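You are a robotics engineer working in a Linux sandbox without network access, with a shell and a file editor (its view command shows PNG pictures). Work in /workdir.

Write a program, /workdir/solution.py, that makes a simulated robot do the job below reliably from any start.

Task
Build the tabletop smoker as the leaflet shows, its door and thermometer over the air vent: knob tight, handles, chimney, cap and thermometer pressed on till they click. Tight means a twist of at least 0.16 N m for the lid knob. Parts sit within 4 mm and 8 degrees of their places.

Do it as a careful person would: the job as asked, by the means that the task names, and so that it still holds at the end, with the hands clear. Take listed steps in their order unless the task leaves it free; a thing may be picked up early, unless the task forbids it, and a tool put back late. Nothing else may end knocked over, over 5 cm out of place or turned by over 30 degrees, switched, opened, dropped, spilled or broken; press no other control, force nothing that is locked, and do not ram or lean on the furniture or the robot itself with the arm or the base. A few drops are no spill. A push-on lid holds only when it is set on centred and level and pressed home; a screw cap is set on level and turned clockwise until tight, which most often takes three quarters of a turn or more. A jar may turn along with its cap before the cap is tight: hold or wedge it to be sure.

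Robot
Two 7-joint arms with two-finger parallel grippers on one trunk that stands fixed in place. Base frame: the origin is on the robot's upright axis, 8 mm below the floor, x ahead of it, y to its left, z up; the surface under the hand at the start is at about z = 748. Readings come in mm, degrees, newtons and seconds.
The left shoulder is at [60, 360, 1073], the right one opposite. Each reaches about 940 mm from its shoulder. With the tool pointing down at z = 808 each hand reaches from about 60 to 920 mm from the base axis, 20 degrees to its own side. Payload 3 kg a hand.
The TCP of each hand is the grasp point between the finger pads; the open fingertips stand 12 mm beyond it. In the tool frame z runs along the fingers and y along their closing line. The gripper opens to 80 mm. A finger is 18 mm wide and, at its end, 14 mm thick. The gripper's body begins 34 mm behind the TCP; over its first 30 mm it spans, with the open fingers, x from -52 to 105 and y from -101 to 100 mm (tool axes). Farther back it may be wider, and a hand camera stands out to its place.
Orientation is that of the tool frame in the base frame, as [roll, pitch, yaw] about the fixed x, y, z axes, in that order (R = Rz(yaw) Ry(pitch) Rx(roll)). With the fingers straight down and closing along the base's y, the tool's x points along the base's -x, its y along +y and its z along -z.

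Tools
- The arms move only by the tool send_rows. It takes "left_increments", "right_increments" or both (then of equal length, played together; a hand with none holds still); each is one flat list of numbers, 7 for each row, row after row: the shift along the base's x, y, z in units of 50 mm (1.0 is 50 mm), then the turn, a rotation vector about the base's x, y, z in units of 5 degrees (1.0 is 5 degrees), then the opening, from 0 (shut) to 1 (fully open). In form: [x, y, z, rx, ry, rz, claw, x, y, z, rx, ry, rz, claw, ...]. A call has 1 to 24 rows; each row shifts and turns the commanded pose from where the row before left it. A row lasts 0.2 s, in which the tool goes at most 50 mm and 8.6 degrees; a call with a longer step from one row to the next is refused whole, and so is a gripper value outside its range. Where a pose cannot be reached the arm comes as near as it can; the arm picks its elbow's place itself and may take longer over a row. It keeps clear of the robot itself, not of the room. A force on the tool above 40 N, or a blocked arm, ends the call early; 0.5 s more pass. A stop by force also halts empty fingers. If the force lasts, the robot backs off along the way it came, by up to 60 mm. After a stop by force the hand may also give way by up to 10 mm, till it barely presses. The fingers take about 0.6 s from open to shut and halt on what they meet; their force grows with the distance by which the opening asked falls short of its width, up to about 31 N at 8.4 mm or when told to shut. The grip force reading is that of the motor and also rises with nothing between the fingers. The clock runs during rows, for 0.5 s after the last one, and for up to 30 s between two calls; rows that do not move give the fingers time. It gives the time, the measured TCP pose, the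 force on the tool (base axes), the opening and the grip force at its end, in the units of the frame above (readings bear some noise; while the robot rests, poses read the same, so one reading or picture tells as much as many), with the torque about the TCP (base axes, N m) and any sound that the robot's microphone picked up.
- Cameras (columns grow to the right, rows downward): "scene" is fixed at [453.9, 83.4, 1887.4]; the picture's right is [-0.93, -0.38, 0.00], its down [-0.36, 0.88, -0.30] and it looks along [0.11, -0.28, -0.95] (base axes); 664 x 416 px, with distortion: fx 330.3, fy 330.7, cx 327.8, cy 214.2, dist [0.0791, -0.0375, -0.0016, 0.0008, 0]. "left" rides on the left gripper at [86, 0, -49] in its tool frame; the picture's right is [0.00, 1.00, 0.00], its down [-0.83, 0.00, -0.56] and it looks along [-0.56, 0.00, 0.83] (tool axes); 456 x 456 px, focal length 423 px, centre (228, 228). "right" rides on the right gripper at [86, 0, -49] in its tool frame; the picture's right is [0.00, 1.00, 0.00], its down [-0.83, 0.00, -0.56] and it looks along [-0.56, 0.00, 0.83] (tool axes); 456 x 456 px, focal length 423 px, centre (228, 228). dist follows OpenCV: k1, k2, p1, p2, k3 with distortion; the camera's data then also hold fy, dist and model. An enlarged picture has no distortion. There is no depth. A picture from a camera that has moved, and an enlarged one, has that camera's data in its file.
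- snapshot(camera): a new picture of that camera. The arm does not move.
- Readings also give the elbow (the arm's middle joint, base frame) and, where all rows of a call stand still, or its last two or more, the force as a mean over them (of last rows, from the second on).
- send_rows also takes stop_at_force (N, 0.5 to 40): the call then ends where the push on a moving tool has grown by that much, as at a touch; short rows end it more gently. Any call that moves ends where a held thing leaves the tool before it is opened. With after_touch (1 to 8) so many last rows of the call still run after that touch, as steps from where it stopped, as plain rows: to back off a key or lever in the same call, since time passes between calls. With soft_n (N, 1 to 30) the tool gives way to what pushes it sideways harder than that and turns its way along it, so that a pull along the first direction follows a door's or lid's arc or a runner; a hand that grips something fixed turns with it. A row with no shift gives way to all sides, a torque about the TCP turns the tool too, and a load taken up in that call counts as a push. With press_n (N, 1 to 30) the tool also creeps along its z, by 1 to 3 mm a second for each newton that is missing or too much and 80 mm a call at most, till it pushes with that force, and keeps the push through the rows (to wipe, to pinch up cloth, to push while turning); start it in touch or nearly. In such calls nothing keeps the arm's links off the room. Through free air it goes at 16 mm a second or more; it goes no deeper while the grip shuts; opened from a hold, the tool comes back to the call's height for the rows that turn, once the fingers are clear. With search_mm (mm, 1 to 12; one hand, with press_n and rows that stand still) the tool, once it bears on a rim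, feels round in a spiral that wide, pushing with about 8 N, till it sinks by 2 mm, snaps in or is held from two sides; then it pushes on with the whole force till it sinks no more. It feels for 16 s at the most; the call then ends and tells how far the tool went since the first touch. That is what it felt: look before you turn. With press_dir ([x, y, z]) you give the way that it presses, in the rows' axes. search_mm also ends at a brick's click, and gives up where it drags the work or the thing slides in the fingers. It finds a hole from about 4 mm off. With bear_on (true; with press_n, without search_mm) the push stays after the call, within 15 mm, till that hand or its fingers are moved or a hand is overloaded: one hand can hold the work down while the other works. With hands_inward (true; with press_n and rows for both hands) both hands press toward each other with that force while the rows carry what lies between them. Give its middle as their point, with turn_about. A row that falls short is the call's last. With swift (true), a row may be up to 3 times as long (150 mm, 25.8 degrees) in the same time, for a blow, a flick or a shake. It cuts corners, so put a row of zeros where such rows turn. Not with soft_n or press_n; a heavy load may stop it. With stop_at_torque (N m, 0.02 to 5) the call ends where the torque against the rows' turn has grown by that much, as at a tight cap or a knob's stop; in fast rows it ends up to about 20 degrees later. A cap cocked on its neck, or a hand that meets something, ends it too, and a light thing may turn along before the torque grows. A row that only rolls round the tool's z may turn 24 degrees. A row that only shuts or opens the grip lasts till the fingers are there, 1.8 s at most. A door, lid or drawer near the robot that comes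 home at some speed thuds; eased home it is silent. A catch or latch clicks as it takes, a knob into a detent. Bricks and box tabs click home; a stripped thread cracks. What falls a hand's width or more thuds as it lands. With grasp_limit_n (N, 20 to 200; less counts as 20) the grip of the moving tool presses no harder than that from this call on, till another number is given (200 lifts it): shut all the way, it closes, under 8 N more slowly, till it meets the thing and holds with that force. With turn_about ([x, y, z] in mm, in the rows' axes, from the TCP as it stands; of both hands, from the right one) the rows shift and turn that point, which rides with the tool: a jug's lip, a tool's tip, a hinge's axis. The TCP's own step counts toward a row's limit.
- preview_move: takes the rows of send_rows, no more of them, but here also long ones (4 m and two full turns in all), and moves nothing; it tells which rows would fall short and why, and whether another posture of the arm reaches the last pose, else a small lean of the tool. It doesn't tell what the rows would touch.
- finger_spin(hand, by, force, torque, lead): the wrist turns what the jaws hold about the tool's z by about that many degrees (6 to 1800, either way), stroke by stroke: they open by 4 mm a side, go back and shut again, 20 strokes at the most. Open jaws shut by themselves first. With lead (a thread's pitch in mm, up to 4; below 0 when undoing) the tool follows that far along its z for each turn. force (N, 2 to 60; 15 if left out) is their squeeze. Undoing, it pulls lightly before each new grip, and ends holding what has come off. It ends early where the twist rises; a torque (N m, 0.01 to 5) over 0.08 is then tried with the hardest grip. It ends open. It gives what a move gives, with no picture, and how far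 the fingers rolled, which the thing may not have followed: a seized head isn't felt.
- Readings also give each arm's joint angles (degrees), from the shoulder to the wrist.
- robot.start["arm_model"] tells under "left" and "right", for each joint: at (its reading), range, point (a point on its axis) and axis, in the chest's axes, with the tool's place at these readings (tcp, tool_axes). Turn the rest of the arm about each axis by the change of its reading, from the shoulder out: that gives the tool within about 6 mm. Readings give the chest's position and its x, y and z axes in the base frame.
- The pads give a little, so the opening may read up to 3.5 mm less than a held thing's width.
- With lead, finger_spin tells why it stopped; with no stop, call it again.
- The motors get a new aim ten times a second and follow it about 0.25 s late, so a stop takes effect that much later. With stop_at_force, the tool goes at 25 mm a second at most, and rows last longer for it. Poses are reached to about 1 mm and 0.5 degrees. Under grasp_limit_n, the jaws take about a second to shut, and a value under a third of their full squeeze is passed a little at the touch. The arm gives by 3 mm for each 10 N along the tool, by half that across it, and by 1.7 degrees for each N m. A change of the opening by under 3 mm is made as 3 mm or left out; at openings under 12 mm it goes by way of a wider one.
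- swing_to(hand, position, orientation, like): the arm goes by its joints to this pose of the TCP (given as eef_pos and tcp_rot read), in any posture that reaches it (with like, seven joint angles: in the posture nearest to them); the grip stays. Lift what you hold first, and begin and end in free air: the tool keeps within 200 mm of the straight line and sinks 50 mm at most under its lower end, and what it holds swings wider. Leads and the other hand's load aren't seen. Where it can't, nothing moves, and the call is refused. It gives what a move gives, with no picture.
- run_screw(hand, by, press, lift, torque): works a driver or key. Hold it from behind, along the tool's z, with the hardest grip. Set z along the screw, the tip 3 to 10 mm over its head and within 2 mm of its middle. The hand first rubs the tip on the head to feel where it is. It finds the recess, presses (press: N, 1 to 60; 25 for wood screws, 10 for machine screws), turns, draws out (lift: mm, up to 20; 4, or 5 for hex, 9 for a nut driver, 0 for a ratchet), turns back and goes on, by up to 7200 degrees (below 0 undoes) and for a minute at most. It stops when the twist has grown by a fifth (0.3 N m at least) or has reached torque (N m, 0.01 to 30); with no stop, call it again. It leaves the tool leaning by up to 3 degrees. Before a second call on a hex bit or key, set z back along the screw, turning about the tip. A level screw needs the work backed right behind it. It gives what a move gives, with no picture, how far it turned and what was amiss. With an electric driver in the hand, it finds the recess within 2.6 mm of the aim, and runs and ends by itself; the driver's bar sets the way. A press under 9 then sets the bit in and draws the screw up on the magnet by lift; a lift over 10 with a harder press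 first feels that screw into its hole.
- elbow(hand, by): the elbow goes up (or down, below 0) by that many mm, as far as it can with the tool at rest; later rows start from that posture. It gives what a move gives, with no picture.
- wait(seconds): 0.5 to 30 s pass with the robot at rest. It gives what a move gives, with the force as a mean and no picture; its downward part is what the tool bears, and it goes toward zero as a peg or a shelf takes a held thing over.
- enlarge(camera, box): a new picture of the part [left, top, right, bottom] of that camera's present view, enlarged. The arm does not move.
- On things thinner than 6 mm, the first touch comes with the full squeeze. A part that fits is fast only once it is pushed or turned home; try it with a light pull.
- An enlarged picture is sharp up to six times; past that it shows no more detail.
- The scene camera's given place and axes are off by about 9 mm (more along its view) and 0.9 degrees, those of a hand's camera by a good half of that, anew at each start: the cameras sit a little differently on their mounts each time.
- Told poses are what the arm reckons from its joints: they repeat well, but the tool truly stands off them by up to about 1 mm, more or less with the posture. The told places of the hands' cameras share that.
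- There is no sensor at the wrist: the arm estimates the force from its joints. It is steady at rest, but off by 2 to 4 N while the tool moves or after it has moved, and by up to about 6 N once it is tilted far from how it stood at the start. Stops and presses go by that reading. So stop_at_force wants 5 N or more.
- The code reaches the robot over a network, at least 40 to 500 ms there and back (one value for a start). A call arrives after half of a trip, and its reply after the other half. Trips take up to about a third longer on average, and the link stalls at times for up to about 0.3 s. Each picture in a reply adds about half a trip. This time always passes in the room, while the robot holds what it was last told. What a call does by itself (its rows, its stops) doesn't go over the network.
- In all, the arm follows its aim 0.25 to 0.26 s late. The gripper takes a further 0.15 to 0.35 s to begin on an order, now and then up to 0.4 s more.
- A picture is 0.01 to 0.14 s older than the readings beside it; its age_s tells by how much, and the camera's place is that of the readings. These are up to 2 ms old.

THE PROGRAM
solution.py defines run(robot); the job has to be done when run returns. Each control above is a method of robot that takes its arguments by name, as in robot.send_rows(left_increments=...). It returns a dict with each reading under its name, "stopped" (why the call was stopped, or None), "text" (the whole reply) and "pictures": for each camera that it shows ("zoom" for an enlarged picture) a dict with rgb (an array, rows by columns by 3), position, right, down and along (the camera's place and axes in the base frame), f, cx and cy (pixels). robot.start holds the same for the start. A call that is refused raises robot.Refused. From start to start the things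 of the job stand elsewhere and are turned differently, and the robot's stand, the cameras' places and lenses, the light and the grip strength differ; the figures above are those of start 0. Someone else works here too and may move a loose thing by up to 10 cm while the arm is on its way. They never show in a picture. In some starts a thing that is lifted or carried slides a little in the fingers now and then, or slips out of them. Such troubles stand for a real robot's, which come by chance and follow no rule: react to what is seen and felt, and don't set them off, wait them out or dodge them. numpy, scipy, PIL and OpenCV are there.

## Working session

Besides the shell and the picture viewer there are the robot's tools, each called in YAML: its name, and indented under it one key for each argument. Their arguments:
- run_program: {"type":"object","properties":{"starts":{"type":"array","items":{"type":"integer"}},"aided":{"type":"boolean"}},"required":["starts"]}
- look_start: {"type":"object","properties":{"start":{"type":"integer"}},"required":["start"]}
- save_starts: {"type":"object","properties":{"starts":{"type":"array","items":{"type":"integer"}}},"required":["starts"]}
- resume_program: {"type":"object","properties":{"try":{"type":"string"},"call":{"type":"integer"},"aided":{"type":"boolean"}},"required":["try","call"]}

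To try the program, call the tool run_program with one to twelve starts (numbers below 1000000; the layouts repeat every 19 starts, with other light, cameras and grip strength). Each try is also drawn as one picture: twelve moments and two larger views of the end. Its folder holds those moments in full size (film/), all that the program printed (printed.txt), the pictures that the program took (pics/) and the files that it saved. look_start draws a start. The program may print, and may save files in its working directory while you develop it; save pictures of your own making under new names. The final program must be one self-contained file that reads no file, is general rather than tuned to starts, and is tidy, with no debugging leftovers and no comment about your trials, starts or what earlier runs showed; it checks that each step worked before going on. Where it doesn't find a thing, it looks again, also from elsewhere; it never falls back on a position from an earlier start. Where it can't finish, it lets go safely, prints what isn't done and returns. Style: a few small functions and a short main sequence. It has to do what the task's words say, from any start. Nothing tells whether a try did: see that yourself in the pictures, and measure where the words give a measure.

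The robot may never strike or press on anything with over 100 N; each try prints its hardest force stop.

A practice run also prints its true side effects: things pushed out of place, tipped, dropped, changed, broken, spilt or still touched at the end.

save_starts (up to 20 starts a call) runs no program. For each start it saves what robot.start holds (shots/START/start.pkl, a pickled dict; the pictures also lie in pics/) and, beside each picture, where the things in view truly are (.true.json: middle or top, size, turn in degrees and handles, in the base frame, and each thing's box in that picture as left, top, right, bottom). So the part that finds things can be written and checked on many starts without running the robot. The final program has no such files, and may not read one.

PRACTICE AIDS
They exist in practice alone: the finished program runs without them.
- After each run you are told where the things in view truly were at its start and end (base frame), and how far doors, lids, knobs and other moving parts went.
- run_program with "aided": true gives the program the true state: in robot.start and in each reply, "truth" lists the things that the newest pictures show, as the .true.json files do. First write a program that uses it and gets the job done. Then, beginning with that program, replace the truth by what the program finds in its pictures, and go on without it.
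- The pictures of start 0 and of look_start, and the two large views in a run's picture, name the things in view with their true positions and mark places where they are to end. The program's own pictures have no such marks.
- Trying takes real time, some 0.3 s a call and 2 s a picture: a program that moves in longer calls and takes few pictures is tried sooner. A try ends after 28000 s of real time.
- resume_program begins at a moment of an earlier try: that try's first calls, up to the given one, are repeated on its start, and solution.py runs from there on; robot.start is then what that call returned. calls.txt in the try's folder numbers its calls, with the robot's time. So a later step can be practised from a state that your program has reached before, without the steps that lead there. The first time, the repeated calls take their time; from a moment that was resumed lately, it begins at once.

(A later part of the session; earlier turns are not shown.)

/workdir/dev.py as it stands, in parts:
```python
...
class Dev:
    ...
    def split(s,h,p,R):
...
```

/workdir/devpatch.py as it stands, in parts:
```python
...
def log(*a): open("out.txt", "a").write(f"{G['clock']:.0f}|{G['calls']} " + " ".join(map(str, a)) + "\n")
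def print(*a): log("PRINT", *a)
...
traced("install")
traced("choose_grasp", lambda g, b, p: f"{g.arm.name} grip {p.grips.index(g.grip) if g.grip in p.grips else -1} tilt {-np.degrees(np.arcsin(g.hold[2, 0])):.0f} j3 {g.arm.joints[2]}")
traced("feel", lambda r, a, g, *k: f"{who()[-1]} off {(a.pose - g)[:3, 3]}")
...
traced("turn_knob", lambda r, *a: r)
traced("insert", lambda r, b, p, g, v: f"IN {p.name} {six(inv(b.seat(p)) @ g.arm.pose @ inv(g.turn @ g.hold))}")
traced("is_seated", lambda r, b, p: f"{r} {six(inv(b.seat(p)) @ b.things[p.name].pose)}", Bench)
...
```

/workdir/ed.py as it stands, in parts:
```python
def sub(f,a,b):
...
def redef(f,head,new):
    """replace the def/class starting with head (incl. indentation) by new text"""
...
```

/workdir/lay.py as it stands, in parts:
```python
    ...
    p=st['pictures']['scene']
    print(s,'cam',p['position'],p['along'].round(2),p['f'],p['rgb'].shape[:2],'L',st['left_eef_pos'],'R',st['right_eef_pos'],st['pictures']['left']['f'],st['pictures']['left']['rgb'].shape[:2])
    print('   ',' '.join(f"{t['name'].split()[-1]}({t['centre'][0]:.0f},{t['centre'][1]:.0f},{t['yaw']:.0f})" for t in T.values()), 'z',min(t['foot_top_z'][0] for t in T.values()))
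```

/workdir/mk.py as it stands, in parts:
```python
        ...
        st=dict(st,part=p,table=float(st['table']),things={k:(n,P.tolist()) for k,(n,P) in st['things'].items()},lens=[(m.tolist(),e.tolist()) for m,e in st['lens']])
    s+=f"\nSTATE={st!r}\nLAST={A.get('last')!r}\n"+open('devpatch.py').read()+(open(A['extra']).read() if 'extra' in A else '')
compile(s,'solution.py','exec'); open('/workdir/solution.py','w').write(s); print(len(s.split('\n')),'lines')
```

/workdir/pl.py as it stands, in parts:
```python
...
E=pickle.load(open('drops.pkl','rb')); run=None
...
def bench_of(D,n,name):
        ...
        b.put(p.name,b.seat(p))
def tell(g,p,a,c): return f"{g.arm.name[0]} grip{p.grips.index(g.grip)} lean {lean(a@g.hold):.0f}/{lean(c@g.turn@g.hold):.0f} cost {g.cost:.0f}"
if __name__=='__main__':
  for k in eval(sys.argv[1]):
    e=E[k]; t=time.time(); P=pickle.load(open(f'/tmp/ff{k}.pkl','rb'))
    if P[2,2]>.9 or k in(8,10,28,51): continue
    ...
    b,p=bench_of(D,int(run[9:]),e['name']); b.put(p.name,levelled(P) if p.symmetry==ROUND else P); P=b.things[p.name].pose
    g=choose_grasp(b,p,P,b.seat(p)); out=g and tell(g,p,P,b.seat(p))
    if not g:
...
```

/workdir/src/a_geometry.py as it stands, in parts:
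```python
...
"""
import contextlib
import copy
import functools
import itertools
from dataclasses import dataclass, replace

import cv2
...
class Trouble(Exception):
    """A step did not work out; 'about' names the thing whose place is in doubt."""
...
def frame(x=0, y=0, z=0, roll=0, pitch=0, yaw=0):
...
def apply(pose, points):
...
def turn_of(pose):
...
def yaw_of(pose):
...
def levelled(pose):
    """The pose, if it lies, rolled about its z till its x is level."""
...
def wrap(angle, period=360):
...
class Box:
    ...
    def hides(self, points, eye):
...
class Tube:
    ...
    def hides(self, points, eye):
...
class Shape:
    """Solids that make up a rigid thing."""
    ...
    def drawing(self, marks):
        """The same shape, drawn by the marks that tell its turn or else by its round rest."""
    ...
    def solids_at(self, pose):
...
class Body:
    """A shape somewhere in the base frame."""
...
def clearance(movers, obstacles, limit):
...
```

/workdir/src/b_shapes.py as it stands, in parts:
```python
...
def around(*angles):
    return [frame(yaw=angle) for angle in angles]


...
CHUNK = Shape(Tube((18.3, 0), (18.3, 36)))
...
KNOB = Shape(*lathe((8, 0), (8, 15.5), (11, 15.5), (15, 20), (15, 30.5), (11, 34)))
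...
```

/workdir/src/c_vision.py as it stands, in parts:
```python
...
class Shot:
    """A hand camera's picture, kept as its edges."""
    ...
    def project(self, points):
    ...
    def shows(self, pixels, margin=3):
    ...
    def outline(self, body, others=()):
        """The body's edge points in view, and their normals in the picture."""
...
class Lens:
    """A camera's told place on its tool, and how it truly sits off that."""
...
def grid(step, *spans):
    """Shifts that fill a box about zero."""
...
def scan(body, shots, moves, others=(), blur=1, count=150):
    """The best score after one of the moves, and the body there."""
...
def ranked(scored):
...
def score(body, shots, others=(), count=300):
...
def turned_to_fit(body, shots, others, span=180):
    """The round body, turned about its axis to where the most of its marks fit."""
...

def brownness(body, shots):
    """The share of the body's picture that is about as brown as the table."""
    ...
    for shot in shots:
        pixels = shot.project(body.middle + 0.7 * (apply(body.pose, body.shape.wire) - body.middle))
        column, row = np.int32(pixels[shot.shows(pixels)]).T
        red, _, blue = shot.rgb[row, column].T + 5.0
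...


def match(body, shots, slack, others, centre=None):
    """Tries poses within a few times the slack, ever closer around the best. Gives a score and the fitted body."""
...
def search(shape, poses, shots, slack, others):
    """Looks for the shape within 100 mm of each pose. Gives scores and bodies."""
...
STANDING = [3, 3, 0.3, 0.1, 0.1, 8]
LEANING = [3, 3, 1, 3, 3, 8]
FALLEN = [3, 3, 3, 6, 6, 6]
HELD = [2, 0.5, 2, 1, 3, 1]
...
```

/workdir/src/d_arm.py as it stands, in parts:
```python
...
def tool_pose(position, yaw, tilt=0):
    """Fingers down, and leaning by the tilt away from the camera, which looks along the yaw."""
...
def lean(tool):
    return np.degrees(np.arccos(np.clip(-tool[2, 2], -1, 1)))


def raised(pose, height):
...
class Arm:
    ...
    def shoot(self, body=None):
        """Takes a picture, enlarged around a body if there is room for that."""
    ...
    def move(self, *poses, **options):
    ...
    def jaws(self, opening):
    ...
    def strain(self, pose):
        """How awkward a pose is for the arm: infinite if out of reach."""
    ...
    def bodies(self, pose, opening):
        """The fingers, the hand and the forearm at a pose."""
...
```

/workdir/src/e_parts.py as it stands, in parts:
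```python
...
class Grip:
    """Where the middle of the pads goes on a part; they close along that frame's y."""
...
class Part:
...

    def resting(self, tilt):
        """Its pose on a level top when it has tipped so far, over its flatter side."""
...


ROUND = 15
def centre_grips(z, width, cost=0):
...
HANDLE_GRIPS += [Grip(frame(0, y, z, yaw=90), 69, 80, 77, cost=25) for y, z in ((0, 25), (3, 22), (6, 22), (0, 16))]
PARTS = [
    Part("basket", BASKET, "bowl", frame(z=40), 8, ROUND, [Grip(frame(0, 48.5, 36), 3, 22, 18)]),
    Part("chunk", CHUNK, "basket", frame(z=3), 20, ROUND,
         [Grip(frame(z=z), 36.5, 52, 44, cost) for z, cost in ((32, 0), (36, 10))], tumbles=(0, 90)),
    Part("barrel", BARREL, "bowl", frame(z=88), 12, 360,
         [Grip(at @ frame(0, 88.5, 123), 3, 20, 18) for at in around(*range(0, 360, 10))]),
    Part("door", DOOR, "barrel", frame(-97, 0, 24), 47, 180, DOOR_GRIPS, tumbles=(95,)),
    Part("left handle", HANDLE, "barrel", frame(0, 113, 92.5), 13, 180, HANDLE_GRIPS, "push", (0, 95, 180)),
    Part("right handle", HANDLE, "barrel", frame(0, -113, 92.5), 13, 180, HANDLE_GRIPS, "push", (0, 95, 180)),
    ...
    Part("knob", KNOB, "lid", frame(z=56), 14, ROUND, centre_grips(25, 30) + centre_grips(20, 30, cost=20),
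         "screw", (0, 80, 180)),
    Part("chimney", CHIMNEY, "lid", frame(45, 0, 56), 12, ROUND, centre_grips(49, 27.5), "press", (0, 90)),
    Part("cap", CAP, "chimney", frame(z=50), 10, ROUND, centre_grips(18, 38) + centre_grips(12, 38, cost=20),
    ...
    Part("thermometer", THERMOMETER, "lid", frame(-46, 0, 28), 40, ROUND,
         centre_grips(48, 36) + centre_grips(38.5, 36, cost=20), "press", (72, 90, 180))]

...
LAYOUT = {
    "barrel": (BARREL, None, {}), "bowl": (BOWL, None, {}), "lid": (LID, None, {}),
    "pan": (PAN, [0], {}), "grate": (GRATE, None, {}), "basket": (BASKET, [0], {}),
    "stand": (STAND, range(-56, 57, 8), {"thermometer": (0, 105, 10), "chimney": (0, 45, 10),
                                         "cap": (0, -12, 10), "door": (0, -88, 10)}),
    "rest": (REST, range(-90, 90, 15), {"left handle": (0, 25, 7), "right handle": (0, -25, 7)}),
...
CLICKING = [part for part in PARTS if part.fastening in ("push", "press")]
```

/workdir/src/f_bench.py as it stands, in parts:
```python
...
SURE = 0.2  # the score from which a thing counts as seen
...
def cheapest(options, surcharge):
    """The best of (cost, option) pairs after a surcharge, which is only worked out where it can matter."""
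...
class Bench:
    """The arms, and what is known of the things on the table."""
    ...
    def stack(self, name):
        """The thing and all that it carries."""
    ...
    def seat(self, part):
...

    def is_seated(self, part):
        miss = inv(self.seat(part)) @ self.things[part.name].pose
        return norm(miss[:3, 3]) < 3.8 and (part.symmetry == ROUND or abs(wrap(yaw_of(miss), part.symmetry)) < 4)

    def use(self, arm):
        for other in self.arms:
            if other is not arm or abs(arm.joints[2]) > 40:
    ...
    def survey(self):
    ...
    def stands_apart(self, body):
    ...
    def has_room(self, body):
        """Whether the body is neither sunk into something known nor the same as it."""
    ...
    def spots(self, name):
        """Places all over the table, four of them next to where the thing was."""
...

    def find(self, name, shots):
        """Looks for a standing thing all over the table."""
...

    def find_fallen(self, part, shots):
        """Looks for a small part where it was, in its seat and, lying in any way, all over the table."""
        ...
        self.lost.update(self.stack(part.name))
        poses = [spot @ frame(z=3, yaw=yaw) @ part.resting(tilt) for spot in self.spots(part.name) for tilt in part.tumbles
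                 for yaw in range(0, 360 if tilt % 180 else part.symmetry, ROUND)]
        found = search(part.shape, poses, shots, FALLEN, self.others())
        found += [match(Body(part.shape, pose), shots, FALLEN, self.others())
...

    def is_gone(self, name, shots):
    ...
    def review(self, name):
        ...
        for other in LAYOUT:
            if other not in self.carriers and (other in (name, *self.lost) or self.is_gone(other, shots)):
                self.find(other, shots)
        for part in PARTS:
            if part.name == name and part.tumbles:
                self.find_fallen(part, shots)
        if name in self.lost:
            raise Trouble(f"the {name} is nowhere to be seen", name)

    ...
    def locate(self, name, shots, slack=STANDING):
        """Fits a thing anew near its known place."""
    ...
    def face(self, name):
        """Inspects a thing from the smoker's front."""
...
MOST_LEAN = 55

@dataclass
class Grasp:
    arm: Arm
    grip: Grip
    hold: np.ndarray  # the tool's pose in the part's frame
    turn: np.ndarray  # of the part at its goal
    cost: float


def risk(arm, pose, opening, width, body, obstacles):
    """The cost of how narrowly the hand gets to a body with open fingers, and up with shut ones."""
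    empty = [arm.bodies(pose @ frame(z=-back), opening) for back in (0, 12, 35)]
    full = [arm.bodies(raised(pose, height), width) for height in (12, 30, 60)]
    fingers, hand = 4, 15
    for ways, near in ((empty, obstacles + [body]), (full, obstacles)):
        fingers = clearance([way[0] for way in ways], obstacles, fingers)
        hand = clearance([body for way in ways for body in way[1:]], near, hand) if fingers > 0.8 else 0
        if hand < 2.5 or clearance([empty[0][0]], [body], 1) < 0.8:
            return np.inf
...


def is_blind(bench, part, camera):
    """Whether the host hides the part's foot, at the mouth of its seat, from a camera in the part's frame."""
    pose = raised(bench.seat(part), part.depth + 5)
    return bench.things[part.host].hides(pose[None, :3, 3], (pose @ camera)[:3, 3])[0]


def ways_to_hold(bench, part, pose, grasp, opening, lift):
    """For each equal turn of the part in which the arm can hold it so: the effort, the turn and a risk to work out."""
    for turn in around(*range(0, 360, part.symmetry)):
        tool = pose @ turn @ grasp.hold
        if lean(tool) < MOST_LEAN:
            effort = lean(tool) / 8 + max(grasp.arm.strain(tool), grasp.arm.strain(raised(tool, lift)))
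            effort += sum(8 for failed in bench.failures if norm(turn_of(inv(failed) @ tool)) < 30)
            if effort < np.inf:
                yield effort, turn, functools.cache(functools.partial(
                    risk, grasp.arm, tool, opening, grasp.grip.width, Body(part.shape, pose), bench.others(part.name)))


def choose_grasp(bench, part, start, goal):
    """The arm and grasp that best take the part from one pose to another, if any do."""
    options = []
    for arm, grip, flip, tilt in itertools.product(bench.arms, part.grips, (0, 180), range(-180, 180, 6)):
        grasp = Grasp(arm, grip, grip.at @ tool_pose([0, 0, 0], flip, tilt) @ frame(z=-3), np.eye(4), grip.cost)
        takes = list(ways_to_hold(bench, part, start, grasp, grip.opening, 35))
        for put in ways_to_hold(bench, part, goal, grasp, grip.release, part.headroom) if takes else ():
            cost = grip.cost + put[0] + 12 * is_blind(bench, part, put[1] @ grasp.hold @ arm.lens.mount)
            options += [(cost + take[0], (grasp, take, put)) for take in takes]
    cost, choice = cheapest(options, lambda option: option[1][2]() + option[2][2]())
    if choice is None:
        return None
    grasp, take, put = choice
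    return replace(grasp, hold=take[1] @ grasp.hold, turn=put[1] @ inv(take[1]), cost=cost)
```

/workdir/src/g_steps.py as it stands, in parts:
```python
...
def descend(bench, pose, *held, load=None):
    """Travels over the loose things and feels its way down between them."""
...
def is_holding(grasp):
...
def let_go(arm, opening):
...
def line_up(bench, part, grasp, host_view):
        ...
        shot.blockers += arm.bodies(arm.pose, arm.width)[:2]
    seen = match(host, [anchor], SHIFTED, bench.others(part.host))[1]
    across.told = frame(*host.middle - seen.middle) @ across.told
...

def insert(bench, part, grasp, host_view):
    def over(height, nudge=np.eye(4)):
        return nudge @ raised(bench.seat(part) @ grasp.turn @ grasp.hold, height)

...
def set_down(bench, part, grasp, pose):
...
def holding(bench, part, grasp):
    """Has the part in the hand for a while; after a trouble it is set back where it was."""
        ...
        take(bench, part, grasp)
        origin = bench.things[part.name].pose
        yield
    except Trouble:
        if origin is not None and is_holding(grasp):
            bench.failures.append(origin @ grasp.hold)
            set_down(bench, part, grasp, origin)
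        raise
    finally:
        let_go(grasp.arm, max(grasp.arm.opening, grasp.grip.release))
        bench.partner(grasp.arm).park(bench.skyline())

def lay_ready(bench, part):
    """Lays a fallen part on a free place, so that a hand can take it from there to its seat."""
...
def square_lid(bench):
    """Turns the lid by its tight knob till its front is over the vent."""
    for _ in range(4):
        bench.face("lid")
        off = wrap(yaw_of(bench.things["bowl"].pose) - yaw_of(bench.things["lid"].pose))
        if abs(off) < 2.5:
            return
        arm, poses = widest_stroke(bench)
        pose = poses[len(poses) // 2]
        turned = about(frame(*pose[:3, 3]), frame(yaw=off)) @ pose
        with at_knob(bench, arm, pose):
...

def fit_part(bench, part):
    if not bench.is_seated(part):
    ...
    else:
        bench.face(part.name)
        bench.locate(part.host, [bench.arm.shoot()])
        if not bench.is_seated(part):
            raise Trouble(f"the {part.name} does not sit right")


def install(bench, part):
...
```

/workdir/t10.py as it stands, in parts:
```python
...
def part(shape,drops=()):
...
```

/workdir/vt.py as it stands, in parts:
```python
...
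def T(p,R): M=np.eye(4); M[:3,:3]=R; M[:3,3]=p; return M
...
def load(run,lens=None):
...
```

```bash
cd /workdir && export OMP_NUM_THREADS=1 OPENBLAS_NUM_THREADS=1 && python3 - <<'E'
from ed import *
s=open('src/f_bench.py').read()
a=s.index('@dataclass\nclass Grasp'); b=s.index('def risk')
s=s[:a]+'''@dataclass
class Way:
    """One way to hold a part where it rests."""
    tool: np.ndarray
    effort: float
    risk: Callable  # worked out only where it can matter


@dataclass
class Grasp:
    arm: Arm
    grip: Grip
    hold: np.ndarray  # the tool's pose in the part's frame
    goal: np.ndarray  # the part's pose in its host's frame
    direct: bool  # whether that is its seat


'''+s[b:]
a=s.index('def is_blind')
s=s[:a]+'''def is_blind(bench, part, camera):
    """Whether the host hides the part's foot from a camera that rises with it to the seat's mouth."""
    foot, eye = (raised(pose, part.depth + 5)[:3, 3] for pose in (bench.seat(part), camera))
    return bench.things[part.host].hides(foot[None], eye)[0]


def ways_to_hold(bench, part, pose, seated=False):
    """Lists the ways for each arm, grip and angle of the hand."""
    ways, body, others = collections.defaultdict(list), Body(part.shape, pose), bench.others(part.name)
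    for grip, flip, tilt in itertools.product(part.grips, (0, 180), range(-180, 180, 6)):
        tools = pose @ around(*range(0, 360, part.symmetry)) @ grip.at @ tool_pose([0, 0, 0], flip, tilt) @ frame(z=-3)
        for arm, tool in itertools.product(bench.arms, tools[(lean(tools) < MOST_LEAN) & (abs(tools[:, 2, 1]) < 0.24)]):
            effort = max(arm.strain(tool), arm.strain(raised(tool, part.headroom if seated else 35)))
            if effort < np.inf:
                effort += grip.cost / 2 + lean(tool) / 9 + (lean(tool) / 42) ** 4
                effort += 12 * (seated and is_blind(bench, part, tool @ arm.lens.mount))
                effort += sum(8 for failed in bench.failures if norm(turn_of(inv(failed) @ tool)) < 30)
                danger = functools.partial(risk, arm, tool, grip.release if seated else grip.opening, grip.width, body, others)
                ways[arm, grip, flip, tilt].append(Way(tool, effort, functools.cache(danger)))
    return ways


def link(takes, goals):
    """The cheapest pair of ways that brings a part in one grasp to one of some (cost, ways) goals."""
    return cheapest([(cost + take.effort + put.effort, (take, put, *key[:2])) for cost, puts in goals for key in takes
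                     for take, put in itertools.product(takes[key], puts.get(key, ()))],
                    lambda option: option[0].risk() + option[1].risk())


def choose_grasp(bench, part):
    """The grasp that best takes the part to its seat, or else to a free place on the way there."""
    pose, stops = bench.things[part.name].pose, []
    takes, goals = ways_to_hold(bench, part, pose), [(0, ways_to_hold(bench, part, bench.seat(part), seated=True))]
    for _ in range(3):
        choice = link(takes, goals)[1]
        if choice:
            take, put, arm, grip = choice
            hold = inv(pose) @ take.tool
            return Grasp(arm, grip, hold, inv(bench.things[part.host].pose) @ put.tool @ inv(hold), direct=not stops)
        stops = stops or [ways_to_hold(bench, part, place @ stance) for place in bench.vacated for stance in part.stances(45)]
        goals = sorted(((link(stop, goals)[0], stop) for stop in stops), key=lambda goal: goal[0])[:8]
    raise Trouble(f"no hand can bring the {part.name} to its seat")
'''
open('src/f_bench.py','w').write(s)
sub('a','import contextlib\n','import collections\nimport contextlib\n')
sub('a','from dataclasses import dataclass, replace','from dataclasses import dataclass\nfrom typing import Callable')
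sub('d','-tool[2, 2]','-tool[..., 2, 2]')
sub('b','return [frame(yaw=angle) for angle in angles]','return np.array([frame(yaw=angle) for angle in angles])')
redef('e','def resting','''
    def stances(self, step):
        """The poses in which it can rest on a level top, turned by so many degrees from one to the next."""
        depth, width, _ = self.shape.bounds.high
        for tilt in self.tumbles:
            pose = frame(roll=tilt) @ frame(yaw=90 * (width > 2 * depth)) @ frame(*-self.shape.middle)
            pose = raised(pose, -apply(pose, self.shape.wire)[:, 2].min())
            yield from around(*range(0, 360 if tilt % 180 else self.symmetry, step)) @ pose
''')
sub('f','''        poses = [spot @ frame(z=3, yaw=yaw) @ part.resting(tilt) for spot in self.spots(part.name) for tilt in part.tumbles
                 for yaw in range(0, 360 if tilt % 180 else part.symmetry, ROUND)]
''','''        poses = [raised(spot @ stance, 3) for spot in self.spots(part.name) for stance in part.stances(15)]
''')
s=open('src/e_parts.py').read()
s=s.replace('tumbles=(95,)','tumbles=(90,)').replace('(0, 95, 180)','(90, 180)').replace('(0, 80, 180)','(0, 71, 90, 180)').replace('(72, 90, 180)','(68, 90, 180)')
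s=s.replace('''    Part("chunk", CHUNK, "basket", frame(z=3), 20, ROUND,
         [Grip(frame(z=z), 36.5, 52, 44, cost) for z, cost in ((32, 0), (36, 10))], tumbles=(0, 90)),''','''    Part("chunk", CHUNK, "basket", frame(z=3), 20, ROUND,
         [Grip(frame(z=32), 36.5, 52, 44), Grip(frame(z=18, roll=90), 36, 52, 48)], tumbles=(0, 90)),''')
s=s.replace('''centre_grips(49, 27.5), "press", (0, 90)),''','''
         centre_grips(49, 27.5) + [Grip(frame(z=30, roll=90), 60, 78, 74)], "press", (0, 90)),''').replace('ROUND, \n','ROUND,\n')
s=s.replace('''PARTS = [''','''HANDLE_GRIPS += [Grip(frame(x, 6, 22, roll=90), 16, 32, 28, cost=25) for x in (-25, 25)]
PARTS = [''')
open('src/e_parts.py','w').write(s)
redef('g','def lay_ready','')
sub('g','bench.seat(part) @ grasp.turn @ grasp.hold','bench.things[part.host].pose @ grasp.goal @ grasp.hold')
sub('g','''    origin = bench.things[part.name].pose
    grasp = choose_grasp(bench, part, origin, bench.seat(part))
    if not grasp:
        lay_ready(bench, part)
        raise Trouble(f"the {part.name} had to be laid down anew")
    bench.use(grasp.arm)
''','''    origin, grasp = bench.things[part.name].pose, choose_grasp(bench, part)
    bench.use(grasp.arm)
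    if not grasp.direct:
        with holding(bench, part, grasp):
            set_down(bench, part, grasp, bench.things[part.host].pose @ grasp.goal)
        raise Trouble(f"the {part.name} had to be set down for another grasp")
''')
sub('devpatch.py',"inv(b.seat(p)) @ g.arm.pose @ inv(g.turn @ g.hold)","inv(b.seat(p)) @ g.arm.pose @ inv(g.goal @ g.hold) @ p.seat")
sub('devpatch.py',"tilt {-np.degrees(np.arcsin(g.hold[2, 0])):.0f}","tilt {-np.degrees(np.arcsin(g.hold[2, 0])):.0f} lean {lean(b.things[p.name].pose @ g.hold):.0f}/{lean(b.things[p.host].pose @ g.goal @ g.hold):.0f} direct {g.direct}")
s=open('pl.py').read(); s=s[:s.index("    g=choose_grasp")]+'''    out=[]
    try:
        for _ in range(4):
            g=choose_grasp(b,p); Q=b.things[p.host].pose@g.goal; out.append(tell(g,p,b.things[p.name].pose,Q)); b.put(p.name,levelled(Q) if p.symmetry==ROUND else Q)
            if g.direct: break
    except Trouble as x: out.append('NONE')
    print(k,p.name,f'tilt {np.degrees(np.arccos(P[2,2])):.0f}',out,f'{time.time()-t:.0f}s',flush=True)
'''
s=s.replace("{lean(c@g.turn@g.hold):.0f} cost {g.cost:.0f}","{lean(c@g.hold):.0f} ->{180-lean(c):.0f}"); open('pl.py','w').write(s)
E
(timeout 500 python3 pl.py "range(0,31)" > /tmp/a.txt 2>&1 &  timeout 500 python3 pl.py "range(31,62)" > /tmp/b.txt 2>&1; wait); cat /tmp/a.txt /tmp/b.txt | head -c 6000
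```

```text
0 chunk tilt 89 ['l grip0 lean 53/36 ->0', 'l grip0 lean 0/0 ->0'] 14s
5 chimney tilt 90 ['NONE'] 138s
7 thermometer tilt 178 ['NONE'] 83s
11 right handle tilt 102 ['r grip5 lean 18/6 ->90', 'r grip5 lean 36/54 ->0'] 8s
12 chimney tilt 88 ['r grip0 lean 46/42 ->0'] 2s
14 thermometer tilt 175 ['NONE'] 83s
16 door tilt 100 ['l grip2 lean 46/54 ->0'] 1s
17 left handle tilt 87 ['NONE'] 15s
20 chimney tilt 104 ['NONE'] 70s
34 right handle tilt 92 ['r grip8 lean 23/24 ->90', 'r grip5 lean 36/54 ->0'] 10s
38 thermometer tilt 69 ['NONE'] 100s
39 chunk tilt 89 ['NONE'] 37s
40 door tilt 97 ['r grip0 lean 43/54 ->0'] 1s
42 right handle tilt 82 ['NONE'] 16s
43 chimney tilt 90 ['r grip0 lean 12/12 ->90', 'l grip0 lean 42/48 ->0'] 60s
45 thermometer tilt 178 ['NONE'] 82s
47 door tilt 98 ['l grip2 lean 44/54 ->0'] 1s
48 left handle tilt 109 ['NONE'] 14s
49 right handle tilt 89 ['NONE'] 7s
53 thermometer tilt 88 ['NONE'] 113s
55 door tilt 99 ['r grip2 lean 45/54 ->0'] 1s
56 left handle tilt 178 ['NONE'] 19s
```

```bash
cd /workdir && export OMP_NUM_THREADS=1 OPENBLAS_NUM_THREADS=1 && cat > pd.py <<'E'
from pl import *
def why(b,p,P,seated=False):
    W=ways_to_hold(b,p,P,seated); C=collections.Counter(); T=dict(b.things,table=b.others()[-1]); T[p.name]=Body(p.shape,P)
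    L=[(key,w) for key in W for w in W[key]]
    for i in np.random.default_rng(0).permutation(len(L))[:200]:
        (arm,grip,_,_),w=L[i]; g=p.grips.index(grip)
        if w.risk()<np.inf: C[f'OK{arm.name[0]}{g}/{lean(w.tool)//20*20:.0f}']+=1; continue
        H=arm.bodies(w.tool,grip.release if seated else grip.opening)
        bad=[f'{"FHA"[j]}:{n[-6:]}' for j,h in enumerate(H) for n,o in T.items() if clearance([h],[o],3)<(2.5 if j else .8)]
        C[bad[0] if bad else 'way']+=1
    return len(L),dict(C.most_common(9))
for k in eval(sys.argv[1]):
    e=E[k]; P=pickle.load(open(f'/tmp/ff{k}.pkl','rb')); S,D=dev(e['run'])
    b,p=bench_of(D,int(e['run'][9:]),e['name']); b.put(p.name,levelled(P) if p.symmetry==ROUND else P); P=b.things[p.name].pose
    print(k,p.name,b.things[p.name].middle-[0,0,b.table],why(b,p,P))
    if len(sys.argv)>2: print('   seat',why(b,p,b.seat(p),True))
E
(python3 pd.py "[5,7,14,17,20]" x > /tmp/a.txt 2>&1 &  python3 pd.py "[39,42,48,49,56]" > /tmp/b.txt 2>&1; wait); cat /tmp/a.txt /tmp/b.txt | tr -d "'" | head -c 6000
```

```text
5 chimney [681.39 -44.25  13.85] (1612, {H:barrel: 135, F:bowl: 44, H:stand: 18, H:bowl: 2, F:table: 1})
   seat (1199, {OKl0/0: 30, OKl1/0: 26, OKl1/20: 20, OKr0/20: 18, OKl1/40: 17, OKr1/20: 17, OKl0/20: 15, H:lid: 15, OKr0/40: 14})
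7 thermometer [579.35  63.07  25.49] (5425, {F:table: 93, H:barrel: 85, H:stand: 12, F:stand: 6, H:table: 3, H:bowl: 1})
   seat (4545, {F:lid: 84, F:knob: 44, OKl0/0: 10, OKl0/40: 8, H:cap: 6, OKl1/0: 6, OKr1/20: 5, OKr1/0: 5, OKr1/40: 4})
14 thermometer [602.88  92.9   29.7 ] (5264, {H:barrel: 101, F:table: 89, H:table: 5, OKr2/40: 2, OKr2/20: 1, H:stand: 1, H:ometer: 1})
   seat (4146, {F:lid: 84, F:knob: 41, OKl0/0: 9, OKr1/0: 7, OKl0/40: 7, OKl0/20: 6, OKl1/0: 6, OKr3/0: 5, OKl2/0: 4})
17 left handle [ 908.93 -359.98   15.16] (24, {F:rest: 24})
   seat (515, {F:barrel: 90, H:barrel: 25, OKl4/0: 7, OKl6/0: 6, OKl4/20: 6, OKl2/0: 6, OKl3/20: 5, OKl5/0: 5, OKl3/40: 4})
20 chimney [ 616.9  -102.6    19.91] (232, {H:barrel: 148, H:stand: 43, H:ometer: 5, F:table: 4})
   seat (1117, {OKl0/20: 29, OKl1/20: 25, OKl1/0: 20, OKr1/40: 18, OKl1/40: 18, OKl0/0: 17, OKr1/20: 17, OKr0/40: 14, OKl0/40: 14})
39 chunk [564.39  16.26  18.65] (1024, {H:bowl: 178, H:stand: 19, H:ometer: 3})
42 right handle [ 915.38 -346.35   12.02] (15, {F:rest: 15})
48 left handle [ 917.24 -273.92   18.44] (0, {})
49 right handle [ 935.45 -408.23    7.15] (24, {F:table: 12, H:pan: 7, A:pan: 3, OKr8/20: 2})
56 left handle [ 989.18 -378.02   15.33] (0, {})
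```

```bash
cd /workdir && export OMP_NUM_THREADS=1 OPENBLAS_NUM_THREADS=1 && sed -i 's/(68, 90, 180)/(68, 100, 180)/; s/(0, 71, 90, 180)/(0, 71, 100, 180)/' src/e_parts.py && cat t4.py; cat > sv.py <<'E'
"""replay surveys: sv.py RUNGLOB"""
from vt import *
class R: pass
for d in sorted(sum((glob.glob(f'runs/{g}/dev.pkl') for g in sys.argv[1:]),[])):
    r=d.split('/')[1]; t=time.time(); D=pickle.load(open(d,'rb')); P=[p for p in D['shots'] if not p['things']]; st=D['states'].get('basket') or D['states']['chunk']
    ro=R(); ro.start=pickle.load(open(f'shots/{int(r[9:])%19}/start.pkl','rb')); b=Bench(ro)
    for a in b.arms: a.lens=Lens(next(p['mount'] for p in P if p['cam']==a.name),np.eye(4))
    sh=[Shot(p,b.arms[p['cam']=='right'].lens,p['opening']) for p in P]; b.overview=lambda: sh; b.survey()
    out={k:(round(float(norm((b.things[k].pose-st['things'][k][1])[:3,3]))),round(float(wrap(yaw_of(b.things[k].pose)-yaw_of(st['things'][k][1]),180 if k in('grate','rest') else 360)))*(LAYOUT[k][1]!=[0])) for k in LAYOUT if k not in b.lost and k in st['things']}
    print(r,len(P),'lost',b.lost,'differs',{k:v for k,v in out.items() if v[0]>1 or abs(v[1])>2},'scores',[round(100*score(b.things[k],sh,b.others(k))) for k in LAYOUT],f'{time.time()-t:.0f}s',flush=True)
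E
(timeout 560 python3 sv.py "020_start[2467]" "022*" "020_start1?" > /tmp/a.txt 2>&1 &  timeout 560 python3 sv.py "023*" > /tmp/b.txt 2>&1; wait); cat /tmp/a.txt /tmp/b.txt | head -c 4000
```

```text
from vt import *
import json
from multiprocessing import Pool
class R: pass
def one(n):
    r=R(); r.start=pickle.load(open(f'shots/{n}/start.pkl','rb')); b=Bench(r)
    W=bodies([t for c in('scene','left','right') for t in json.load(open(f'shots/{n}/pics/000_{c}.true.json'))['things']])
    W['left handle']=W.pop('handle'); W['right handle']=W.pop('handle2'); b.things=W; b.table=W['bowl'].pose[2,3]; out=f'{n}: '; t=time.time()
    for p in PARTS:
        seat=W[p.host].pose@p.seat
        if p.name in W and (len(sys.argv)<2 or p.name.split()[-1] in sys.argv):
            try:
                g=choose_grasp(b,p)
                a,c=W[p.name].pose@g.hold,seat@g.turn@g.hold; o=b.others(p.name)
                k=risk(g.arm,a,g.grip.opening,g.grip.width,W[p.name],o),risk(g.arm,c,g.grip.release,g.grip.width,Body(p.shape,seat),o)
                out+=f"{p.name[:4]}:{g.arm.name[0]}{-np.degrees(np.arcsin(a[2,0])):.0f}"+(f"({k[0]:.0f},{k[1]:.0f})" if max(k)>4 else '')+('*' if g.grip.cost else '')+' '
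            except Trouble: out+=f'{p.name}:NONE '
        W[p.name]=Body(p.shape,seat)
    return out+f'{time.time()-t:.0f}s'
with Pool(2) as p:
    for o in p.imap(one,range(19)): print(o,flush=True)
020_start11 16 lost set() differs {} scores [48, 47, 52, 46, 28, 47, 44, 41, 55, 36] 166s
020_start13 16 lost {'knob'} differs {} scores [47, 47, 53, 47, 32, 45, 46, 39, 58, 0] 146s
020_start14 16 lost set() differs {} scores [46, 48, 53, 51, 31, 46, 48, 41, 58, 39] 143s
023_start1 16 lost set() differs {} scores [47, 50, 51, 53, 40, 44, 46, 45, 54, 40] 177s
023_start10 16 lost set() differs {'knob': (1081, 0)} scores [43, 47, 48, 51, 41, 46, 46, 44, 55, 44] 164s
023_start12 16 lost set() differs {} scores [47, 50, 50, 54, 41, 45, 48, 45, 49, 42] 165s
```

```bash
cd /workdir && export OMP_NUM_THREADS=1 OPENBLAS_NUM_THREADS=1 && sed -i 's/seat@g.turn@g.hold/W[p.host].pose@g.goal@g.hold/; s/b.things=W;/b.things=W; b.lost=set();/' t4.py && python3 t4.py | sed 's/:/ /g' | head -c 3800; cat > t9.py <<'E'
from vt import *
S,D=dev('020_start13'); print({k:'knob' in v['things'] for k,v in D['states'].items() if k in('basket','knob')}); f=[f for f in D['fits'] if f['shape']=='KNOB' and f['part']=='knob' and f['who']=='locate'][0]; b=Body(KNOB,f['pose']); O=[Body(globals()[n],P) for k,(n,P) in D['states']['basket']['things'].items() if k!='knob']
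sh=[S[i] for i in range(16)]; print(b.middle,score(b,sh,O),brownness(b,sh),[(round(norm((o.pose-b.pose)[:2,3])),o.shape.bounds.high[:2].min().round()) for o in O])
show([draw(s,[b],O,160) for s in sh if s.shows(s.project(b.middle))],8)
E
python3 t9.py
```

```text
0  bask r0 chun r0 barr r0 door l18(0,5) left r-18(0,6)* righ r-18(0,6)* pan r-6(0,4)* grat r12 lid r0 chim r0 cap r0 ther r0 43s
1  bask l0 chun l0 barr l0 door r18(0,5) left r24(0,5)* righ r6(0,5)* pan r6(0,4)* grat l0 lid r12 knob r12 chim l6 cap l12 ther r0 44s
2  bask l0 chun l0 barr l0 door r18(0,5) left r24(0,5)* righ r6(0,5)* pan r6(0,4)* grat l0 lid r12 knob r-48 chim l12 cap l12 ther r0 41s
3  bask l0 chun l0 barr l0 door r18(0,5) left r18(0,7)* righ r24(6,5)* pan r6(0,4)* grat l0 lid r12 knob r12 chim l6 cap l12 ther r0 39s
4  bask l0 chun l0 barr l0 door r18(0,5) left r12(0,6)* righ r18(0,7)* pan r6(0,4)* grat l0 lid r12 chim l18 cap l18 ther r6 35s
5  bask l0 chun l0 barr l0 door r18(0,5) left r24(0,5)* righ r24(1,5)* pan r12(0,8)* grat l0 lid r18 knob r18 chim l0 cap l0 ther l0 38s
6  bask r0 chun r0 barr l0 door r18(0,5) left r24(0,5)* righ r18(0,7)* pan r0* grat l6 lid r0 knob r0 chim r12 cap r12 ther r12 35s
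7  bask l0 chun r0 barr l0 door r18(0,5) left r18(1,6)* righ r24(0,5)* pan r0* grat r12 lid r0 knob r0 chim r12 cap r12 ther r0 29s
8  bask r0 chun r0 barr r24 door l18(0,5) left r6(0,5)* righ r-18(0,6)* pan r0* grat r18 lid r0 knob r0 chim r0 cap r0 ther r6 36s
9  bask l0 chun l0 barr l0 door r18(0,5) left r18(4,7)* righ r18(0,7)* pan r12(0,8)* grat l0 lid r18 knob r18 chim l0 cap l0 ther r6 36s
10  bask l0 chun l0 barr l0 door r18(0,5) left r18(0,7)* righ r24(0,5)* pan r6(0,4)* grat l0 lid r12 knob r12 chim l12 cap l12 ther r6 41s
11  bask r0 chun r0 barr l24 door l18(0,5) left r6(0,5)* righ r-18(0,6)* pan r0* grat l18* lid r0 knob l18 chim r0 cap r0 ther r0 39s
12  bask l0 chun r0 barr l0 door r18(0,5) left r18(0,7)* righ r24(3,5)* pan r6(0,4)* grat l0 lid r6 knob r6 chim l12 cap l12 ther r0 40s
13  bask r0 chun r0 barr r0 door r18(0,5) left r6(0,5)* righ r6(0,5)* pan r0* grat r6 lid r0 knob r0 chim r0 cap r0 ther r0 37s
14  bask r0 chun r0 barr r0 door l18(0,5) left r6(0,5)* righ r-18(0,6)* pan r0* grat r18 lid r0 knob r0 chim r0 cap r0 ther r0 40s
15  bask r0 chun r0 barr l0 door l18(0,5) left r30(8,7)* righ r6(0,5)* pan r6(0,4)* grat l24* lid r12 knob r12 chim r18 cap r24 ther r6 41s
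16  bask l0 chun l0 barr l0 door r18(0,5) left r18(0,7)* righ r6(0,5)* pan r6(0,4)* grat l0 lid r12 knob r24 chim l12 cap l12 ther r6 41s
17  bask l0 chun l0 barr l0 door r18(0,5) left r24(0,5)* righ r24(0,5)* pan r12(0,8)* grat l0 lid r18 knob r18 chim l18 cap l18 ther l0 38s
18  bask l0 chun l0 barr l0 door r18(0,5) left r24(1,5)* righ r18(0,7)* pan r6(0,4)* grat l0 lid r6 knob r12 chim l18 cap l18 ther r0 38s
{'basket': False, 'knob': False}
[ 570.05 -755.38  755.05] 0.30843601895734596 0.6652452025586354 [(711, np.float64(90.0)), (499, np.float64(90.0)), (264, np.float64(91.0)), (220, np.float64(75.0)), (894, np.float64(84.0)), (669, np.float64(50.0)), (438, np.float64(35.0)), (510, np.float64(18.0)), (468, np.float64(14.0)), (430, np.float64(19.0)), (391, np.float64(4.0)), (99, np.float64(40.0)), (123, np.float64(7.0)), (73, np.float64(7.0)), (664, np.float64(18.0))]
```

View /workdir/pics/a.png

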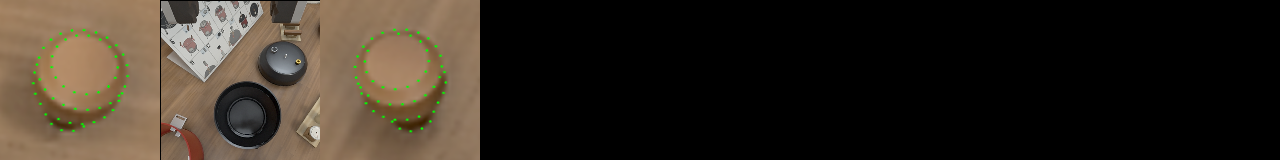

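```bash
cd /workdir && export OMP_NUM_THREADS=1 OPENBLAS_NUM_THREADS=1 && python3 - <<'E'
from ed import *
sub('c','def brownness(body, shots):','def brownness(body, shots, others):')
sub('c','(apply(body.pose, body.shape.wire) - body.middle))\n        column','(shot.outline(body, others)[0] - body.middle))\n        column')
redef('f','def find_fallen','''
    def fallen(self, part, shots):
        """Scores and bodies for a part where it was, in its seat and lying anywhere on the table."""
        poses = [raised(spot @ stance, 3) for spot in self.spots(part.name) for stance in part.stances(15)]
        found = search(part.shape, poses, shots, FALLEN, self.others())
        found += [match(Body(part.shape, pose), shots, FALLEN, self.others())
                  for pose in (self.things[part.name].pose, self.seat(part))]
        return [(mark, Body(part.shape, levelled(body.pose)) if part.symmetry == ROUND else body)
                for mark, body in found if self.has_room(body)]

    def find(self, name, shots, part=None):
        """Searches for a thing and, if it is a part that has been handled, in every way in which it may lie."""
        self.carriers.pop(name, None)
        self.lost.update(self.stack(name))
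        found = (self.standing(name, shots) if name in LAYOUT else []) + (self.fallen(part, shots) if part else [])
        for mark, body in ranked(found)[:1]:
            if mark > SURE:
                self.put(name, body.pose)
''')
redef('f','def find(self, name, shots):','''
    def standing(self, name, shots):
        """The score and body for a thing, with what it carries, that stands anywhere on the table."""
        (shape, turns, _), back, others = LAYOUT[name], inv(self.things[name].pose), self.others()
        whole = Shape(*(solid for body in map(self.things.get, self.stack(name))
                        for solid in body.shape.solids_at(back @ body.pose)))
        poses = [spot @ turn for spot in self.spots(name) for turn in around(*turns or [0])]
        for mark, body in ranked(search(whole if turns else whole.drawing(False), poses, shots, STANDING, others)):
            if self.stands_apart(Body(shape, body.pose)) and (name != "knob" or brownness(body, shots, others) > 0.7):
                return [(mark, body if turns else turned_to_fit(Body(whole, body.pose), shots, others))]
        return []
''')
sub('f','''            if other not in self.carriers and (other in (name, *self.lost) or self.is_gone(other, shots)):
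                self.find(other, shots)
        for part in PARTS:
            if part.name == name and part.tumbles:
                self.find_fallen(part, shots)
''','''            if other not in (name, *self.carriers) and (other in self.lost or self.is_gone(other, shots)):
                self.find(other, shots)
        self.find(name, shots, next((part for part in PARTS if part.name == name), None))
''')
redef('f','def is_seated','''
    def is_seated(self, part):
        miss = inv(self.seat(part)) @ self.things[part.name].pose
        return (max(norm(miss[:3, 3]), norm(miss[:3, 2] - [0, 0, 1]) * part.shape.radius) < 3.8
                and (part.symmetry == ROUND or abs(wrap(yaw_of(miss), part.symmetry)) < 4))
''')
sub('g','''    else:
        bench.face(part.name)
        bench.locate(part.host, [bench.arm.shoot()])
        if not bench.is_seated(part):
            raise Trouble(f"the {part.name} does not sit right")
''','''    else:
        check_seat(bench, part)
''')
sub('g','''def fit_part(''','''def check_seat(bench, part):
    shots, body = [bench.face(part.name), bench.arm.shoot()], bench.things[part.name]
    upright = frame(*body.pose[:3, 3], yaw=yaw_of(body.pose))
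    bench.locate(part.host, shots[1:])
    bench.locate(part.name, shots[:1], COCKED)
    if not bench.is_seated(part):
        raise Trouble(f"the {part.name} does not sit right")
    bench.put(part.name, upright)


def fit_part(''')
sub('c','FALLEN = [','COCKED = [1, 1, 0.3, 1, 1, 1]\nFALLEN = [')
sub('g','''        if origin is not None and is_holding(grasp):
            bench.failures.append(origin @ grasp.hold)
''','''        bench.failures.append(grasp.arm.pose)
        if origin is not None and is_holding(grasp):
''')
sub('f','sum(8 for failed','sum(5 for failed')
sub('g','let_go(grasp.arm, max(grasp.arm.opening, grasp.grip.release))','let_go(grasp.arm, np.clip(grasp.arm.width + 4, grasp.grip.release, 80))')
sub('g','''    seen = match(host''','''    if bench.is_gone(part.host, [anchor]):
        raise Trouble(f"the {part.host} is not where it was expected", part.host)
    seen = match(host''')
E
cat > t9.py <<'E'
from vt import *
for r in('022_start0','022_start8'):
    S,D=dev(r); out=[]; o2=[]
    for f in D['fits']:
        if f['who']=='locate' and 'fit_part/face' in D['shots'][f['shots'][0]]['tag'] or f['who']=='locate' and f['shape']==f['part'].upper() and len(f['shots'])==1 and f['pose'][2,3]>D['shots'][20]['table']+30:
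            b=Body(globals()[f['shape']],f['pose']); m,c=match(b,[S[f['shots'][0]]],COCKED,B(f['others'])); out.append(f"{f['shape']} {(c.pose-b.pose)[:3,3].round(1)} {norm(c.pose[:2,2])*b.shape.radius:.1f}")
        if f['who']=='host':
            b=Body(globals()[f['shape']],f['pose']); s=S[f['shots'][2]]; O=B(f['others']); o2.append(f"{f['shape'][:3]} {len(s.outline(b,O)[0])} {scan(b,[s],grid(1,4,4),O)[0]:.2f}")
    print(out,o2)
E
python3 t9.py | tr -d "'"
```

```text
[BASKET [ 0.2 -0.1  0.1] 0.1, CHUNK [-0.  -0.   0.3] 0.3, BARREL [-0.  -0.1 -0. ] 0.2, DOOR [-0.4  0.3  0. ] 0.6, PAN [ 0.1 -0.  -0. ] 0.5, GRATE [ 0.  -0.  -0.1] 0.1, LID [-0.4  0.1  0.4] 0.2] [BOW 1108 0.41, BAS 530 0.27, BOW 624 0.30, BAR 1133 0.41, BAR 863 0.40, BAR 802 0.44, BAR 858 0.39, BAR 840 0.34, BAR 637 0.30, LID 1016 0.36, LID 1005 0.35, CHI 367 0.33, LID 865 0.32]
[BASKET [0.3 0.  0.1] 0.1, CHUNK [-0.3 -0.   0.4] 0.2, BARREL [ 0.1  0.  -0. ] 0.4, DOOR [ 1.2 -0.5  0. ] 0.9, PAN [ 0. -0. -0.] 0.1, GRATE [ 0.  0. -0.] 0.3, LID [-0.4  0.   0.4] 0.5] [BOW 1080 0.37, BAS 527 0.28, BOW 793 0.29, BOW 769 0.31, BAR 1130 0.43, BAR 790 0.42, BAR 801 0.43, BAR 794 0.41, BAR 795 0.27, BAR 581 0.30, LID 1017 0.35, LID 989 0.33, CHI 358 0.35, LID 885 0.34]
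```

```bash
cd /workdir && cat > mkinj.py <<'E'
"""mkinj.py "{start: [parts]}" -> x_inj.py"""
import sys,pickle
P={tuple(pickle.load(open(f'shots/{n}/start.pkl','rb'))['left_eef_pos']):v for n,v in eval(sys.argv[1]).items()}
open('x_inj.py','w').write(f"\nINJECT={P!r}\n"+'''
_take, _install = take, install
def take(bench, part, grasp):
    _take(bench, part, grasp); arm = grasp.arm
    todo = next((v for k, v in INJECT.items() if norm(np.subtract(k, arm.robot.start["left_eef_pos"])) < 1), [])
    if part.name in todo:
        todo.remove(part.name); log("PRINT inject"); rng = np.random.default_rng(int(bench.table * 1000) + len(part.name)); a = rng.uniform(0, 6.3)
        if part.symmetry == ROUND and part.tumbles or "handle" in part.name:
            P = [(arm.strain(t), t) for v in bench.vacated[::-1] for yaw in rng.permutation(range(0, 360, 30)) for t in [tool_pose(v[:3, 3] + [0, 0, 55], yaw, -40)]
                 if clearance(arm.bodies(t, 80), bench.others(part.name), 15) >= 15]
            t = next(t for c, t in P if c < np.inf); descend(bench, t, part.name, load=Body(part.shape, inv(grasp.hold)))
        else: arm.move(raised(arm.pose, 10), frame(4 * np.cos(a), 4 * np.sin(a), 20) @ arm.pose, pace=20)
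        arm.jaws(grasp.grip.opening); raise Trouble("practice drop")
def install(bench, part):
    try: _install(bench, part)
    except Trouble as t:
        log("PRINT SKIP", t)
        if not part.tumbles: raise
        bench.lost.add(part.name)
        if part in CLICKING: bench.arms[0].clicks += CLICKING.index(part) + 1 - bench.clicks
''')
E
python3 mkinj.py "{1:['chunk','chimney','lid'],12:['door','knob','barrel'],7:['right handle','thermometer','cap']}" && python3 mk.py extra=x_inj.py && cp -r src src_024
```

```text
1569 lines
```

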